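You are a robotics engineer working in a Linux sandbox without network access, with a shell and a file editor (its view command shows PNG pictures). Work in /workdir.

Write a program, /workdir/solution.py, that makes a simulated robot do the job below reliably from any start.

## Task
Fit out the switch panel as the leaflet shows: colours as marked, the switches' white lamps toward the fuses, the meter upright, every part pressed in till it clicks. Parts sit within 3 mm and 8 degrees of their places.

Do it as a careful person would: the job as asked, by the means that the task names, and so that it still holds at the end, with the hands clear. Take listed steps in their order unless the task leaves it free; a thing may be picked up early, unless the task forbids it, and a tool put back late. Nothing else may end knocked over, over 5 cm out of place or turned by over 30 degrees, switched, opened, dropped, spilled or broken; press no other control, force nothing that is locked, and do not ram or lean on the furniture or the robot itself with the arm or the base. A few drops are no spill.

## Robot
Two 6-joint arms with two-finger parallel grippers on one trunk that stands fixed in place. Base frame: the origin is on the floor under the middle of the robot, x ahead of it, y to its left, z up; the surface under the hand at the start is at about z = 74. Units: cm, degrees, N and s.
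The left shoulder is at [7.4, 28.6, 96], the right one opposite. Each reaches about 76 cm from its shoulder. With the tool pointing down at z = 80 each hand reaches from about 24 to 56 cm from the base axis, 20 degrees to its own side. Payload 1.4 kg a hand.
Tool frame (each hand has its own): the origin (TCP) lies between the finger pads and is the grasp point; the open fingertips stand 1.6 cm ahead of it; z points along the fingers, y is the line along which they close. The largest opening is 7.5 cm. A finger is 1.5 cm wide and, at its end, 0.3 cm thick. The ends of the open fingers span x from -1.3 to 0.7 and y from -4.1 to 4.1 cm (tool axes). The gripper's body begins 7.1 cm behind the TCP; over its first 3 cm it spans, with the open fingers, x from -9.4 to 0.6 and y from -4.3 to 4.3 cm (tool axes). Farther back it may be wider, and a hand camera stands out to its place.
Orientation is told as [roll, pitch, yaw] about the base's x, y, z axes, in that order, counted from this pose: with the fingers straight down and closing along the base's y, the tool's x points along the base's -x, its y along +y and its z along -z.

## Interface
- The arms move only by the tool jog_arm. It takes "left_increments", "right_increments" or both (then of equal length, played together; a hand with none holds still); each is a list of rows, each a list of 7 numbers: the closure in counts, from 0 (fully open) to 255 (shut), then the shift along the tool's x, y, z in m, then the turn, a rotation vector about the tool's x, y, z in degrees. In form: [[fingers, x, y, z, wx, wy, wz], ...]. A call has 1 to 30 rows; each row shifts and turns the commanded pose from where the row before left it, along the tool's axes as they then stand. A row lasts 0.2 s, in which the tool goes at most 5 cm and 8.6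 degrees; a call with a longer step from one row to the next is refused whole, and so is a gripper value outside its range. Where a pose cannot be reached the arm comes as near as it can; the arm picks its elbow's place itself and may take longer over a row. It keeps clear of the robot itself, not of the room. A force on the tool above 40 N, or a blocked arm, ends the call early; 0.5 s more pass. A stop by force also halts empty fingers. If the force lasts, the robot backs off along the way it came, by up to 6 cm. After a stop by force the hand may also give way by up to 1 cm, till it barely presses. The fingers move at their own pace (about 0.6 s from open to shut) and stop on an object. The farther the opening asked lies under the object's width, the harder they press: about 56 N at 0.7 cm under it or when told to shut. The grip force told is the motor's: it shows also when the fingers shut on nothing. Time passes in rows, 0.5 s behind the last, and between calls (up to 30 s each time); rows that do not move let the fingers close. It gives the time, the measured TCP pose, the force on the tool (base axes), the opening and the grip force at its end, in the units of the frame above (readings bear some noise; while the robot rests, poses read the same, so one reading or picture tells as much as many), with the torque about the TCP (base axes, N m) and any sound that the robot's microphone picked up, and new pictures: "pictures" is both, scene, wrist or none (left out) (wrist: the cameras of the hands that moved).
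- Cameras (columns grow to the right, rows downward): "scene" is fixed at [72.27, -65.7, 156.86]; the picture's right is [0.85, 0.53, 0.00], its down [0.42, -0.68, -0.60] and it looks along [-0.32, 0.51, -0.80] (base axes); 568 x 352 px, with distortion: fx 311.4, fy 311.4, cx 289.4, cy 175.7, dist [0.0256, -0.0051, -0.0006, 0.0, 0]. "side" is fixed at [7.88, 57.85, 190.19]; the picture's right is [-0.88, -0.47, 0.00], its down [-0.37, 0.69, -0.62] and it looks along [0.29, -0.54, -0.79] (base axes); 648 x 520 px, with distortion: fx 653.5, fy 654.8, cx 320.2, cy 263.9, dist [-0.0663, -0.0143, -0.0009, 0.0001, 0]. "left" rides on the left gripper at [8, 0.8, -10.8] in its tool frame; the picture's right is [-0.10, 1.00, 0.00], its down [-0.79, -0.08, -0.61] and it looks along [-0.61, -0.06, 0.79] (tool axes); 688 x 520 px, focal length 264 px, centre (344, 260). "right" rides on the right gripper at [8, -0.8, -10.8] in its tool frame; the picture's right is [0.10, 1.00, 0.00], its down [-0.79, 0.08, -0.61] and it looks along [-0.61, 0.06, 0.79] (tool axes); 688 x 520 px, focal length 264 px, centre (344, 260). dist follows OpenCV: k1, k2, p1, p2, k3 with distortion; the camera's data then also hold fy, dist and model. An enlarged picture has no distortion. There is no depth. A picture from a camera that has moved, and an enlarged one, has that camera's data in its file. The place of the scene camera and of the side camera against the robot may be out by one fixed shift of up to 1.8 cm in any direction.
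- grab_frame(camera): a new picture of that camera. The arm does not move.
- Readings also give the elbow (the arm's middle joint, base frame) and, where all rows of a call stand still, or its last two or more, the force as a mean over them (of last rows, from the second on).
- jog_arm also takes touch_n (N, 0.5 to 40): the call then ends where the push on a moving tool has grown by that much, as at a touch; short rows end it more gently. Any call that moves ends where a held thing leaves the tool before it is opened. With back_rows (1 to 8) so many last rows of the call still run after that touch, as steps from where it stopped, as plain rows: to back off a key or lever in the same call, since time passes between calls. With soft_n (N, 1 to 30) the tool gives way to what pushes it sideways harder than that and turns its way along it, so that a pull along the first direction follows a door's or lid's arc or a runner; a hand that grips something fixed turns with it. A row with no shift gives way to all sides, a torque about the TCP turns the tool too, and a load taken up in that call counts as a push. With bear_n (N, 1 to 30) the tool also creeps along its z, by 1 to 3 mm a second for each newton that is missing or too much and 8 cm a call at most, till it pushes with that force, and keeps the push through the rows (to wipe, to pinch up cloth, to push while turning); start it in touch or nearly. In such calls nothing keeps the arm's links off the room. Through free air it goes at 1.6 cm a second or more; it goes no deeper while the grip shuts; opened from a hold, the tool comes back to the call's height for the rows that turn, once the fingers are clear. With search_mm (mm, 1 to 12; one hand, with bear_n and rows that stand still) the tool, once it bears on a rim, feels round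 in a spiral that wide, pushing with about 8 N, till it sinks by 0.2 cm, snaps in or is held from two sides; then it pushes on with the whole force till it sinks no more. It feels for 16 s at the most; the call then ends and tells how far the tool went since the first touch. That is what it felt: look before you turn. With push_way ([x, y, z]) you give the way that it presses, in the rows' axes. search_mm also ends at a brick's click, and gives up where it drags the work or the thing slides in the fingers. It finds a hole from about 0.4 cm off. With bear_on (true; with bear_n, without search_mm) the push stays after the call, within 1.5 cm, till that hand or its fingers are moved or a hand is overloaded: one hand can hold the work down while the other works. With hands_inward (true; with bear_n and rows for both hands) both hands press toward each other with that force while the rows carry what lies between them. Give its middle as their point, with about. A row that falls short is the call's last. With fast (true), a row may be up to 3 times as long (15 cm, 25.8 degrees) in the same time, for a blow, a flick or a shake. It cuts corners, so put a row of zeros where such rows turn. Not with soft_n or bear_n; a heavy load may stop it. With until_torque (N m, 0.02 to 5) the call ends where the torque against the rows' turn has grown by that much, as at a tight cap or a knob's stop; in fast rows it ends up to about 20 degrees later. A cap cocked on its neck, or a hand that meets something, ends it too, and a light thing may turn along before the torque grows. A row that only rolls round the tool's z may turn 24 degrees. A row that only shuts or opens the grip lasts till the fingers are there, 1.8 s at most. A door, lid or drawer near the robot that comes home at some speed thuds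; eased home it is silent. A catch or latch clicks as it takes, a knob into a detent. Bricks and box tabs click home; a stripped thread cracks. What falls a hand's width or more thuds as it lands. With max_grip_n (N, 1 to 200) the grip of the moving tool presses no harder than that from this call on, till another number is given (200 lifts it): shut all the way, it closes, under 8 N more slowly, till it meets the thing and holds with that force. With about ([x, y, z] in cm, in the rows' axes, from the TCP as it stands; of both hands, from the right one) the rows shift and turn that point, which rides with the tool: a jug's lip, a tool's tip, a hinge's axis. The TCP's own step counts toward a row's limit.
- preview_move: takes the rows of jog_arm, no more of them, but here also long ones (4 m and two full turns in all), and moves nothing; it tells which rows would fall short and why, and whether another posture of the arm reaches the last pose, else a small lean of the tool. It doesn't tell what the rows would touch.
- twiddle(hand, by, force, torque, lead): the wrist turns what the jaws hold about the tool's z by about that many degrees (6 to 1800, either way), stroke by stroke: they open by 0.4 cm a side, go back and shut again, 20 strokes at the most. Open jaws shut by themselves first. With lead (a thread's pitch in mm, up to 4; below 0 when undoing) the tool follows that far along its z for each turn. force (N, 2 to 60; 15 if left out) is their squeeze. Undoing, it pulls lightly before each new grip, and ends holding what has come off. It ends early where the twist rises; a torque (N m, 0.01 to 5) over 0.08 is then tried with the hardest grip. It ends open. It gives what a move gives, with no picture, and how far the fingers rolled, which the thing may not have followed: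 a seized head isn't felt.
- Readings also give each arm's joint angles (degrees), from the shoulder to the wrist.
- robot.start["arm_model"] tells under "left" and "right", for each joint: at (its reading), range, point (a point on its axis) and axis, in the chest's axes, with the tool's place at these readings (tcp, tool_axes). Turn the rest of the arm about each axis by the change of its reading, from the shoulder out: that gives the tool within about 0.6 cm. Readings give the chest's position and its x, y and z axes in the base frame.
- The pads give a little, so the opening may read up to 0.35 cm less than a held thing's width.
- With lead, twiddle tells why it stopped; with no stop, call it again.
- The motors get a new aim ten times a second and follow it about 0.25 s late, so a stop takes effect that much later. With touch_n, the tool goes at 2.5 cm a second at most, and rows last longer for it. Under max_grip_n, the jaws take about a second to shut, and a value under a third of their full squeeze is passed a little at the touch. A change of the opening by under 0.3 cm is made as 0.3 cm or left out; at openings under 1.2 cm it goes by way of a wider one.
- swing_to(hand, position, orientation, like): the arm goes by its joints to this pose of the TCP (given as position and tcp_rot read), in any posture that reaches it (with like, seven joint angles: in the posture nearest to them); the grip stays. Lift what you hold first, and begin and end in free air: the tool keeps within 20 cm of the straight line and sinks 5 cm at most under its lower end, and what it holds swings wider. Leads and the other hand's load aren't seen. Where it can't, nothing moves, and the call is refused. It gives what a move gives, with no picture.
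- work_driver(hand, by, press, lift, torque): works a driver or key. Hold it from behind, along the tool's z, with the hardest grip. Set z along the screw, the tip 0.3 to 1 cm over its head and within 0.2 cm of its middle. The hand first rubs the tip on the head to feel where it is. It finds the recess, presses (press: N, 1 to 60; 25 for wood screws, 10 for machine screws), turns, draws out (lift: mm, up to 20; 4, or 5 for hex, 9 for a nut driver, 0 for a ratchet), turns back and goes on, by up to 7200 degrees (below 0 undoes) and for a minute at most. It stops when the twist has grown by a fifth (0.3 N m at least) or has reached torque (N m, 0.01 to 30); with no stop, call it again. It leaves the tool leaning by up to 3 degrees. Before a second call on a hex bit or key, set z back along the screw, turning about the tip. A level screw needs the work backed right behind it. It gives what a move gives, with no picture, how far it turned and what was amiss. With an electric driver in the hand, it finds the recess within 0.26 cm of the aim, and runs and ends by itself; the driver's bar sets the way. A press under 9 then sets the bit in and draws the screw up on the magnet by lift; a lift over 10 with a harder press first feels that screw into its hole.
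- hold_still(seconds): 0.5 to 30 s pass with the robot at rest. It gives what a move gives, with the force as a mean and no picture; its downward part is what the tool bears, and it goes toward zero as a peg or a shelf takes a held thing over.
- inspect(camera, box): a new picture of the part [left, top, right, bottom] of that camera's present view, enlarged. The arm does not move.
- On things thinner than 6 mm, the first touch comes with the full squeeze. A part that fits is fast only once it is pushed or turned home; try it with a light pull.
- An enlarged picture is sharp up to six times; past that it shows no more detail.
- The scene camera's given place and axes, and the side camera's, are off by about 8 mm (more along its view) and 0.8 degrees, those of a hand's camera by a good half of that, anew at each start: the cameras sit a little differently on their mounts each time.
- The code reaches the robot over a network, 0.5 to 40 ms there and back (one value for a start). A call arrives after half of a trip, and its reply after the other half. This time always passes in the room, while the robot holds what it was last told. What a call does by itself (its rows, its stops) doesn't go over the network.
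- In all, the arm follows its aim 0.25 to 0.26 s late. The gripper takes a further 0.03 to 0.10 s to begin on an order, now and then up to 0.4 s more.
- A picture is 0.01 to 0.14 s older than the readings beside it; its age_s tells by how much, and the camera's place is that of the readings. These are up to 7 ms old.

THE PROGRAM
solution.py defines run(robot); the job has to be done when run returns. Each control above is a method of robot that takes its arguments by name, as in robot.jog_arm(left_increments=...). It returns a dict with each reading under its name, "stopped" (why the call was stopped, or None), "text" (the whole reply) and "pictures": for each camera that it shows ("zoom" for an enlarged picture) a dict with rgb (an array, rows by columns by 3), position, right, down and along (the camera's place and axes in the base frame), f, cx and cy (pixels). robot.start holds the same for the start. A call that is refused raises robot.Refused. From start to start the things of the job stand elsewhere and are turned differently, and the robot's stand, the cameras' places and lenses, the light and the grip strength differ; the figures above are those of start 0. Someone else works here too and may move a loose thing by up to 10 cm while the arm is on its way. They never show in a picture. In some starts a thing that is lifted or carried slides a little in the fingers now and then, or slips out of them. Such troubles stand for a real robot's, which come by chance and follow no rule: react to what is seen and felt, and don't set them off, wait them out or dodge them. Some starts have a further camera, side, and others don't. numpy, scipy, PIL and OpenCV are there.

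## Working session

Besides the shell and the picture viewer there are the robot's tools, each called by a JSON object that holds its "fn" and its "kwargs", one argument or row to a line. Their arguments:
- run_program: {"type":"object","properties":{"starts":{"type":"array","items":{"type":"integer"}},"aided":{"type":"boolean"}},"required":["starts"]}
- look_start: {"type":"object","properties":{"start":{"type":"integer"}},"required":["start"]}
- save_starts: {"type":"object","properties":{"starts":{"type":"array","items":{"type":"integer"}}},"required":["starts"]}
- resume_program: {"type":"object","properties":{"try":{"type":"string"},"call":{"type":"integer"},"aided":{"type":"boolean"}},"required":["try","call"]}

Start 0 reads:
time: 0.0
left_position: [27.3, 4.14, 99.92]
left_tcp_rot: [-0.3, -1.2, -0.2]
left_ft_force: [0.5, 0.3, -0.2]
left_ft_torque: [0.02, 0.0, 0.05]
left_opening: 7.5
left_finger_force: 0.1
left_joint angles: [45.5, 19.9, 0.0, 76.5, 82.5, 90.6, 45.2]
left_elbow: [13.71, 22.2, 120.81]
right_position: [32.35, -28.43, 99.53]
right_tcp_rot: [0.6, -0.7, 0.0]
right_ft_force: [0.5, -0.6, 0.7]
right_ft_torque: [0.0, -0.03, 0.0]
right_opening: 7.5
right_finger_force: 0.1
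right_joint angles: [2.6, 7.2, 0.0, 93.4, 78.7, 89.4, 2.6]
right_elbow: [11.28, -29.79, 122.21]
chest position: [-0.02, -0.01, 96.0]
chest axes: [[1.0, 0.0, 0.0], [0.0, 1.0, 0.0], [0.0, 0.0, 1.0]]
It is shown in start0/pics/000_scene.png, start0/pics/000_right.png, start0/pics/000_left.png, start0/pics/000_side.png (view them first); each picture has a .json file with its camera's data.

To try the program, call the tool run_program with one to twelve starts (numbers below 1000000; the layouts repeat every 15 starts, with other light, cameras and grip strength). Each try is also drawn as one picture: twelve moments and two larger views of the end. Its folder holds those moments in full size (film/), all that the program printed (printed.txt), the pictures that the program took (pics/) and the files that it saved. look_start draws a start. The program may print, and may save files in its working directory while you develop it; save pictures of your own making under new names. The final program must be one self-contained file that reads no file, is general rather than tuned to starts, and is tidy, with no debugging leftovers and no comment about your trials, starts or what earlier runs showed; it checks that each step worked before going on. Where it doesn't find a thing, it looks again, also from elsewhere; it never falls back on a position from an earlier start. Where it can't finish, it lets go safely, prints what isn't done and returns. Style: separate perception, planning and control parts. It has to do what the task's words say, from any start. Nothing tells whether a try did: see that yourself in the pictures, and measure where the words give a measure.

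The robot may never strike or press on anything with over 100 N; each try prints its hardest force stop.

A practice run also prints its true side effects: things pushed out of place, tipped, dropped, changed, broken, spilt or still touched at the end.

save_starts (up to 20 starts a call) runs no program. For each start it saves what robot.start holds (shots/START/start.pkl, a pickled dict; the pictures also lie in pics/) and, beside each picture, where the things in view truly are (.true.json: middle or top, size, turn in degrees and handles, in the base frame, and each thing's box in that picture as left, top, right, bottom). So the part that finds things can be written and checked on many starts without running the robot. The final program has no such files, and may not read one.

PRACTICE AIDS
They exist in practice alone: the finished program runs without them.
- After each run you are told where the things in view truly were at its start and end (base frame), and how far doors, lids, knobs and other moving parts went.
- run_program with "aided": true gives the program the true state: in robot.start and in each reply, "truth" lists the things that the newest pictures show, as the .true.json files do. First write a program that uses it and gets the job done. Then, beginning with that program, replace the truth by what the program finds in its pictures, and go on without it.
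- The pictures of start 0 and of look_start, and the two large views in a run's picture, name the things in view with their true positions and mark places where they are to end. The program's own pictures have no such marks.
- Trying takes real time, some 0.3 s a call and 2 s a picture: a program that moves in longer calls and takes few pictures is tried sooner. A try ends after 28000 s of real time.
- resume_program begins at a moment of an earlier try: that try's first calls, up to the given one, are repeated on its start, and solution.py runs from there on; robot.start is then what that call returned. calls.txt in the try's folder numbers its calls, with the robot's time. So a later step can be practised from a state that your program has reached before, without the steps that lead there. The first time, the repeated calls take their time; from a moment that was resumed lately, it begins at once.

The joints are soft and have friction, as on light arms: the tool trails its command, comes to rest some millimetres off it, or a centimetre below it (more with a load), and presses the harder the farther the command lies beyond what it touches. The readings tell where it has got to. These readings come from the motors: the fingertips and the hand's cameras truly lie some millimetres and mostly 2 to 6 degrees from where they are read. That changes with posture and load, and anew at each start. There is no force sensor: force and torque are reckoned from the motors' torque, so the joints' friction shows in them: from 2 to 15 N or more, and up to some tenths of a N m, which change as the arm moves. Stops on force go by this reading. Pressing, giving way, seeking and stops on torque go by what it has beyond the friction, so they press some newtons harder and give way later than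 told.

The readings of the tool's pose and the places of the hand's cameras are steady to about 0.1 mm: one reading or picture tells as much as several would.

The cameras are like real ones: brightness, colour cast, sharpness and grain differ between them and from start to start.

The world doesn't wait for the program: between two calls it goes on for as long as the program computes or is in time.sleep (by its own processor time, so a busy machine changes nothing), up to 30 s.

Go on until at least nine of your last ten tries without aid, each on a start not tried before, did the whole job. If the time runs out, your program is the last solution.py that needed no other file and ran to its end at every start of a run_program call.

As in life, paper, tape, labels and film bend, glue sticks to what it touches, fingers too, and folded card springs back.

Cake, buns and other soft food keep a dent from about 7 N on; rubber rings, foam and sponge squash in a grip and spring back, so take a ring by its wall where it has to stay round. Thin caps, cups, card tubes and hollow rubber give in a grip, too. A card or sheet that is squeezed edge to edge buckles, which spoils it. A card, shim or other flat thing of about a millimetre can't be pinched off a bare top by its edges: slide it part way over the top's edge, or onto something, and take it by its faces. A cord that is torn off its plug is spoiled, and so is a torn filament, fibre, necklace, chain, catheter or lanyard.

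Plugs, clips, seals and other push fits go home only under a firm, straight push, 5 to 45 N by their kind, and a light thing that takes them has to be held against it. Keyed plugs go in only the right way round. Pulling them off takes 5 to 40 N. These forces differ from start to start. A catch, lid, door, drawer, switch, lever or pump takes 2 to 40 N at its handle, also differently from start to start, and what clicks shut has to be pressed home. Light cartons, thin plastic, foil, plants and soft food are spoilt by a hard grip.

```bash
cd /workdir; ls -laR . | head -60; for f in start0/pics/*.json; do echo $f; cat $f; echo; done; nproc; free -g; python3 -c "import cv2, numpy, scipy; print(cv2.__version__, numpy.__version__, scipy.__version__)"
```

```text
.:
total 16
drwxr-xr-x  4 agent agent 4096 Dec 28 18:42 .
drwxr-xr-x 22 root  root  4096 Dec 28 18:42 ..
drwxr-xr-x  2 agent agent 4096 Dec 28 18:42 pics
drwxr-xr-x  3 agent agent 4096 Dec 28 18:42 start0

./pics:
total 8
drwxr-xr-x 2 agent agent 4096 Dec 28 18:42 .
drwxr-xr-x 4 agent agent 4096 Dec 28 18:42 ..

./start0:
total 12
drwxr-xr-x 3 agent agent 4096 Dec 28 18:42 .
drwxr-xr-x 4 agent agent 4096 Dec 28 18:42 ..
drwxr-xr-x 2 agent agent 4096 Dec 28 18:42 pics

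./start0/pics:
total 1740
drwxr-xr-x 2 agent agent   4096 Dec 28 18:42 .
drwxr-xr-x 3 agent agent   4096 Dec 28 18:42 ..
-rw-r--r-- 1 agent agent    195 Jan  1  1970 000_left.json
-rw-r--r-- 1 agent agent 424969 Jan  1  1970 000_left.png
-rw-r--r-- 1 agent agent    193 Jan  1  1970 000_right.json
-rw-r--r-- 1 agent agent 440796 Jan  1  1970 000_right.png
-rw-r--r-- 1 agent agent    271 Jan  1  1970 000_scene.json
-rw-r--r-- 1 agent agent 326481 Jan  1  1970 000_scene.png
-rw-r--r-- 1 agent agent    275 Jan  1  1970 000_side.json
-rw-r--r-- 1 agent agent 558775 Jan  1  1970 000_side.png
start0/pics/000_left.json
{"position": [19.11, 5.1, 110.59], "right": [0.1023, 0.9948, -0.0041], "down": [0.7736, -0.0769, 0.629], "along": [0.6255, -0.0676, -0.7774], "f": 263.9, "cx": 344.0, "cy": 260.0, "age_s": 0.054}
start0/pics/000_right.json
{"position": [24.2, -29.39, 110.22], "right": [-0.0978, 0.9951, 0.0088], "down": [0.779, 0.071, 0.623], "along": [0.6193, 0.0679, -0.7823], "f": 263.9, "cx": 344.0, "cy": 260.0, "age_s": 0.047}
start0/pics/000_scene.json
{"position": [72.27, -65.7, 156.86], "right": [0.8478, 0.5303, 0.0], "down": [0.4247, -0.6789, -0.5989], "along": [-0.3176, 0.5078, -0.8008], "f": 311.4, "cx": 289.4, "cy": 175.7, "fy": 311.4, "dist": [0.0256, -0.0051, -0.0006, 0.0, 0], "model": "radial", "age_s": 0.067}
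start0/pics/000_side.json
{"position": [7.88, 57.85, 190.19], "right": [-0.8802, -0.4747, 0.0], "down": [-0.3741, 0.6937, -0.6155], "along": [0.2921, -0.5417, -0.7882], "f": 653.5, "cx": 320.2, "cy": 263.9, "fy": 654.8, "dist": [-0.0663, -0.0143, -0.0009, 0.0001, 0], "model": "radial", "age_s": 0.11}
2
               total        used        free      shared  buff/cache   available
Mem:               3           0           3           0           0           3
Swap:              0           0           0
4.12.0 2.3.5 1.16.1
```

View /workdir/start0/pics/000_scene.png

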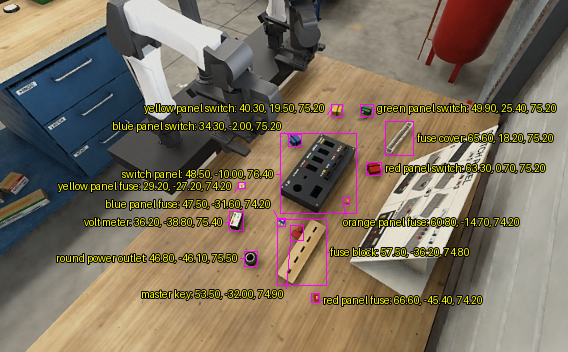

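View /workdir/start0/pics/000_right.png

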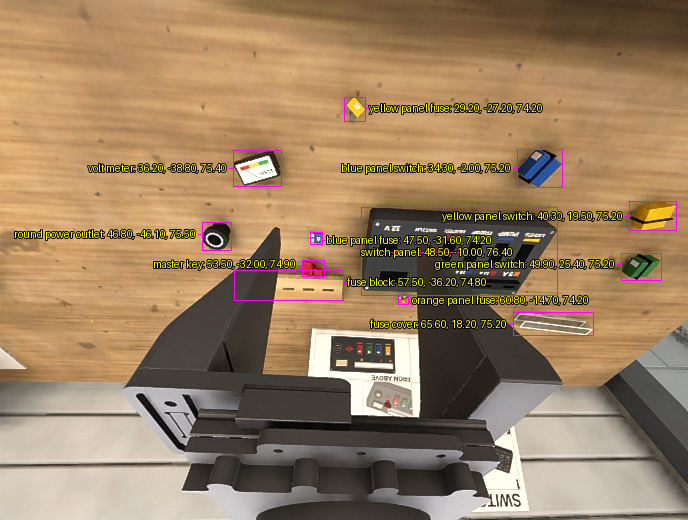

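View /workdir/start0/pics/000_left.png

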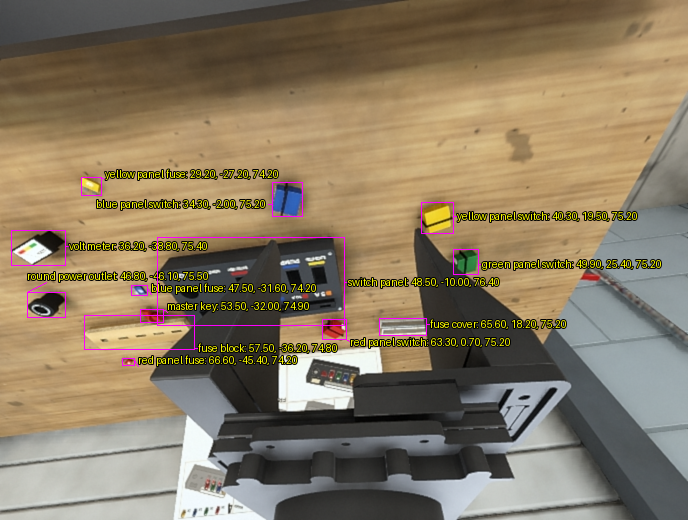

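View /workdir/start0/pics/000_side.png

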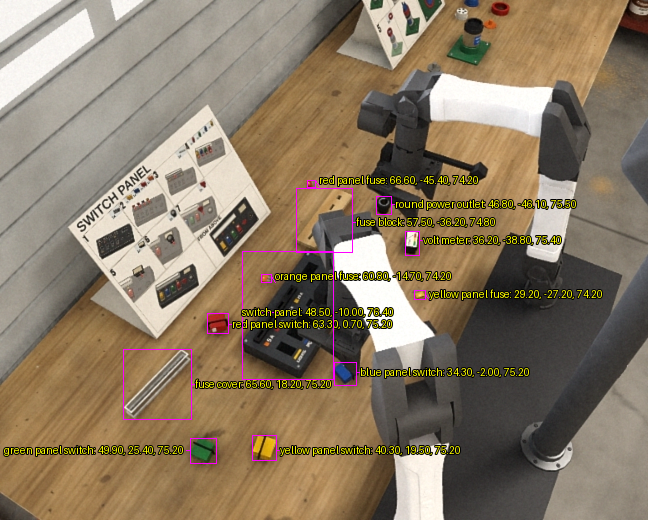

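{"fn": "save_starts", "kwargs": {
  "starts": [0,1,2,3,4,5,6,7,8,9,10,11,12,13,14]
}}

```text
shots/0: start.pkl, pics/000_scene.true.json, pics/000_right.true.json, pics/000_left.true.json, pics/000_side.true.json
shots/1: start.pkl, pics/000_scene.true.json, pics/000_right.true.json, pics/000_left.true.json, pics/000_side.true.json
shots/2: start.pkl, pics/000_scene.true.json, pics/000_right.true.json, pics/000_left.true.json, pics/000_side.true.json
shots/3: start.pkl, pics/000_scene.true.json, pics/000_right.true.json, pics/000_left.true.json, pics/000_side.true.json
shots/4: start.pkl, pics/000_scene.true.json, pics/000_right.true.json, pics/000_left.true.json, pics/000_side.true.json
shots/5: start.pkl, pics/000_scene.true.json, pics/000_right.true.json, pics/000_left.true.json, pics/000_side.true.json
shots/6: start.pkl, pics/000_scene.true.json, pics/000_right.true.json, pics/000_left.true.json, pics/000_side.true.json
shots/7: start.pkl, pics/000_scene.true.json, pics/000_right.true.json, pics/000_left.true.json, pics/000_side.true.json
shots/8: start.pkl, pics/000_scene.true.json, pics/000_right.true.json, pics/000_left.true.json, pics/000_side.true.json
shots/9: start.pkl, pics/000_scene.true.json, pics/000_right.true.json, pics/000_left.true.json, pics/000_side.true.json
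shots/10: start.pkl, pics/000_scene.true.json, pics/000_right.true.json, pics/000_left.true.json, pics/000_side.true.json
shots/11: start.pkl, pics/000_scene.true.json, pics/000_right.true.json, pics/000_left.true.json, pics/000_side.true.json
shots/12: start.pkl, pics/000_scene.true.json, pics/000_right.true.json, pics/000_left.true.json, pics/000_side.true.json
shots/13: start.pkl, pics/000_scene.true.json, pics/000_right.true.json, pics/000_left.true.json, pics/000_side.true.json
shots/14: start.pkl, pics/000_scene.true.json, pics/000_right.true.json, pics/000_left.true.json, pics/000_side.true.json
```

{"fn": "look_start", "kwargs": {
  "start": 1
}}

```text
time: 0.0
left_position: [25.95, 6.97, 100.78]
left_tcp_rot: [0.5, 1.3, -0.4]
left_ft_force: [-0.5, -0.2, 0.1]
left_ft_torque: [0.01, 0.02, -0.02]
left_opening: 7.5
left_finger_force: 0.0
left_joint angles: [43.2, 15.5, 0.0, 80.9, 84.9, 89.5, 42.8]
left_elbow: [12.6, 23.79, 121.41]
right_position: [36.87, -21.53, 97.03]
right_tcp_rot: [1.0, -0.9, 0.2]
right_ft_force: [-0.1, 0.2, 0.0]
right_ft_torque: [0.0, 0.0, 0.03]
right_opening: 7.5
right_finger_force: 0.1
right_joint angles: [13.2, 19.1, 0.0, 84.3, 75.5, 89.3, 13.0]
right_elbow: [16.3, -27.61, 121.01]
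chest position: [0.02, -0.01, 96.0]
chest axes: [[1.0, 0.0, 0.0], [0.0, 1.0, 0.0], [0.0, 0.0, 1.0]]
pictures: runs/002_start1/pics/000_scene.png, runs/002_start1/pics/000_right.png, runs/002_start1/pics/000_left.png, runs/002_start1/pics/000_side.png
```

```bash
cd /workdir; cat shots/0/pics/000_scene.true.json; echo; ls shots/0/pics; python3 -c "
import pickle
s=pickle.load(open('shots/0/start.pkl','rb'))
for k,v in s.items():
    if k=='pictures':
        for c,p in v.items():
            print(c,{kk:(vv.shape if kk=='rgb' else vv) for kk,vv in p.items()})
    else: print(k,repr(v))
"
```

```text
{"time_s": 0.0, "things": [{"name": "yellow panel switch", "centre": [40.3, 19.5, 75.2], "size": [2.4, 4.2, 3.5], "yaw": -166.0, "tilt": 84, "foot_top_z": [73.8, 76.5], "box": [331, 104, 342, 116]}, {"name": "orange panel fuse", "centre": [60.8, -14.7, 74.2], "size": [1.9, 0.5, 1.9], "yaw": 112.0, "tilt": 90, "foot_top_z": [74.0, 74.5], "box": [343, 197, 349, 204]}, {"name": "blue panel switch", "centre": [34.3, -2.0, 75.2], "size": [2.4, 4.2, 3.5], "yaw": 66.0, "tilt": 84, "foot_top_z": [73.8, 76.5], "box": [288, 134, 301, 146]}, {"name": "red panel fuse", "centre": [66.6, -45.4, 74.2], "size": [1.9, 0.5, 1.9], "yaw": 127.0, "tilt": 90, "foot_top_z": [74.0, 74.5], "box": [311, 293, 319, 302]}, {"name": "green panel switch", "centre": [49.9, 25.4, 75.2], "size": [2.4, 4.2, 3.5], "yaw": 95.0, "tilt": 84, "foot_top_z": [73.8, 76.5], "box": [360, 104, 373, 116]}, {"name": "blue panel fuse", "centre": [47.5, -31.6, 74.2], "size": [1.9, 0.5, 1.9], "yaw": 180.0, "tilt": 90, "foot_top_z": [74.0, 74.5], "box": [277, 218, 285, 226]}, {"name": "red panel switch", "centre": [63.3, 0.7, 75.2], "size": [2.4, 4.2, 3.5], "yaw": -47.0, "tilt": 84, "foot_top_z": [73.8, 76.5], "box": [366, 162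, 381, 175]}, {"name": "yellow panel fuse", "centre": [29.2, -27.2, 74.2], "size": [1.9, 0.5, 1.9], "yaw": -131.0, "tilt": 90, "foot_top_z": [74.0, 74.5], "box": [238, 182, 245, 188]}, {"name": "volt meter", "centre": [36.2, -38.8, 75.4], "size": [5.0, 3.0, 2.8], "yaw": 109.0, "tilt": 0, "foot_top_z": [74.0, 76.8], "box": [229, 211, 243, 230]}, {"name": "round power outlet", "centre": [46.8, -46.1, 75.5], "size": [3.6, 3.6, 3.0], "yaw": -113.0, "tilt": 0, "foot_top_z": [74.0, 77.0], "box": [244, 251, 257, 266]}, {"name": "master key", "centre": [53.5, -32.0, 74.9], "size": [3.0, 2.0, 3.8], "yaw": -1.0, "tilt": 109, "foot_top_z": [73.4, 76.5], "box": [290, 225, 303, 240]}, {"name": "fuse cover", "centre": [65.6, 18.2, 75.2], "size": [16.1, 2.1, 2.4], "yaw": -97.0, "tilt": 0, "foot_top_z": [74.0, 76.4], "box": [385, 121, 413, 155]}, {"name": "switch panel", "centre": [48.5, -10.0, 76.4], "size": [27.0, 13.6, 4.8], "yaw": -90.0, "tilt": 0, "foot_top_z": [74.0, 78.7], "box": [280, 133, 356, 213]}, {"name": "fuse block", "centre": [57.5, -36.2, 74.8], "size": [19.0, 5.0, 1.7], "yaw": -90.0, "tilt": 0, "foot_top_z": [74.0, 75.7], "box": [277, 219, 326, 285]}]}
000_left.json
000_left.png
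000_left.true.json
000_right.json
000_right.png
000_right.true.json
000_scene.json
000_scene.png
000_scene.true.json
000_side.json
000_side.png
000_side.true.json
stopped None
text 'time: 0.0\nleft_position: [27.3, 4.14, 99.92]\nleft_tcp_rot: [-0.3, -1.2, -0.2]\nleft_ft_force: [0.5, 0.3, -0.2]\nleft_ft_torque: [0.02, 0.0, 0.05]\nleft_opening: 7.5\nleft_finger_force: 0.1\nleft_joint angles: [45.5, 19.9, 0.0, 76.5, 82.5, 90.6, 45.2]\nleft_elbow: [13.71, 22.2, 120.81]\nright_position: [32.35, -28.43, 99.53]\nright_tcp_rot: [0.6, -0.7, 0.0]\nright_ft_force: [0.5, -0.6, 0.7]\nright_ft_torque: [0.0, -0.03, 0.0]\nright_opening: 7.5\nright_finger_force: 0.1\nright_joint angles: [2.6, 7.2, 0.0, 93.4, 78.7, 89.4, 2.6]\nright_elbow: [11.28, -29.79, 122.21]\nchest position: [-0.02, -0.01, 96.0]\nchest axes: [[1.0, 0.0, 0.0], [0.0, 1.0, 0.0], [0.0, 0.0, 1.0]]'
time 0.0
left_position [27.3, 4.14, 99.92]
left_tcp_rot [-0.3, -1.2, -0.2]
left_ft_force [0.5, 0.3, -0.2]
left_ft_torque [0.02, 0.0, 0.05]
left_opening 7.5
left_finger_force 0.1
left_joint angles [45.5, 19.9, 0.0, 76.5, 82.5, 90.6, 45.2]
left_elbow [13.71, 22.2, 120.81]
right_position [32.35, -28.43, 99.53]
right_tcp_rot [0.6, -0.7, 0.0]
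right_ft_force [0.5, -0.6, 0.7]
right_ft_torque [0.0, -0.03, 0.0]
right_opening 7.5
right_finger_force 0.1
right_joint angles [2.6, 7.2, 0.0, 93.4, 78.7, 89.4, 2.6]
right_elbow [11.28, -29.79, 122.21]
chest position [-0.02, -0.01, 96.0]
chest axes [[1.0, 0.0, 0.0], [0.0, 1.0, 0.0], [0.0, 0.0, 1.0]]
scene {'position': array([ 72.27, -65.7 , 156.86]), 'right': array([0.8478, 0.5303, 0.    ]), 'down': array([ 0.4247, -0.6789, -0.5989]), 'along': array([-0.3176,  0.5078, -0.8008]), 'f': 311.4, 'cx': 289.4, 'cy': 175.7, 'fy': 311.4, 'dist': array([ 0.0256, -0.0051, -0.0006,  0.    ,  0.    ]), 'model': 'radial', 'age_s': 0.067, 'rgb': (352, 568, 3)}
right {'position': array([ 24.2 , -29.39, 110.22]), 'right': array([-0.0978,  0.9951,  0.0088]), 'down': array([0.779, 0.071, 0.623]), 'along': array([ 0.6193,  0.0679, -0.7823]), 'f': 263.9, 'cx': 344.0, 'cy': 260.0, 'age_s': 0.047, 'rgb': (520, 688, 3)}
left {'position': array([ 19.11,   5.1 , 110.59]), 'right': array([ 0.1023,  0.9948, -0.0041]), 'down': array([ 0.7736, -0.0769,  0.629 ]), 'along': array([ 0.6255, -0.0676, -0.7774]), 'f': 263.9, 'cx': 344.0, 'cy': 260.0, 'age_s': 0.054, 'rgb': (520, 688, 3)}
side {'position': array([  7.88,  57.85, 190.19]), 'right': array([-0.8802, -0.4747,  0.    ]), 'down': array([-0.3741,  0.6937, -0.6155]), 'along': array([ 0.2921, -0.5417, -0.7882]), 'f': 653.5, 'cx': 320.2, 'cy': 263.9, 'fy': 654.8, 'dist': array([-0.0663, -0.0143, -0.0009,  0.0001,  0.    ]), 'model': 'radial', 'age_s': 0.11, 'rgb': (520, 648, 3)}
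arm_model {'left': {'at': [45.49, 19.94, 0.0, 76.47, 82.53, 90.6, 45.23], 'range': [[-148.0, 173.0], [-88.0, 118.0], [0.0, 0.0], [2.0, 175.0], [-88.0, 88.0], [2.0, 178.0], [-118.0, 118.0]], 'point': [[6.0, 30.0, -4.09], [7.4, 28.57, 0.0], [7.4, 28.57, 0.0], [13.71, 22.15, 24.82], [31.25, 4.31, 28.04], [34.12, 1.4, 20.72], [31.42, 4.2, 17.12]], 'axis': [[0.0, 0.0, -1.0], [0.7131, 0.7011, 0.0], [0.0, 0.0, 0.0], [0.7131, 0.7011, 0.0], [0.7131, 0.7011, 0.0], [0.7009, -0.713, 0.0185], [-0.0204, 0.0058, 0.9998]], 'slides': [False, False, False, False, False, False, False], 'tcp': [27.29, 4.14, 3.93], 'tool_axes': [[-0.9998, 0.0043, -0.0205], [0.0044, 1.0, -0.0057], [0.0204, -0.0058, -0.9998]]}, 'right': {'at': [2.6, 7.19, 0.0, 93.35, 78.73, 89.4, 2.57], 'range': [[-148.0, 173.0], [-88.0, 118.0], [0.0, 0.0], [2.0, 175.0], [-88.0, 88.0], [2.0, 178.0], [-118.0, 118.0]], 'point': [[6.0, -30.0, -4.09], [8.0, -29.91, 0.0], [8.0, -29.91, 0.0], [11.3, -29.76, 26.19], [36.46, -28.61, 27.61], [40.5, -28.43, 20.26], [36.59, -28.57, 16.68]], 'axis': [[0.0, 0.0, 1.0], [-0.0454, 0.999, 0.0], [0.0, 0.0, 0.0], [-0.0454, 0.999, 0.0], [-0.0454, 0.999, 0.0], [-0.9989, -0.0454, -0.0125], [0.0121, 0.0109, -0.9999]], 'slides': [False, False, False, False, False, False, False], 'tcp': [32.35, -28.43, 3.53], 'tool_axes': [[-0.9999, -0.0006, -0.0121], [-0.0007, 0.9999, 0.0109], [0.0121, 0.0109, -0.9999]]}}
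```

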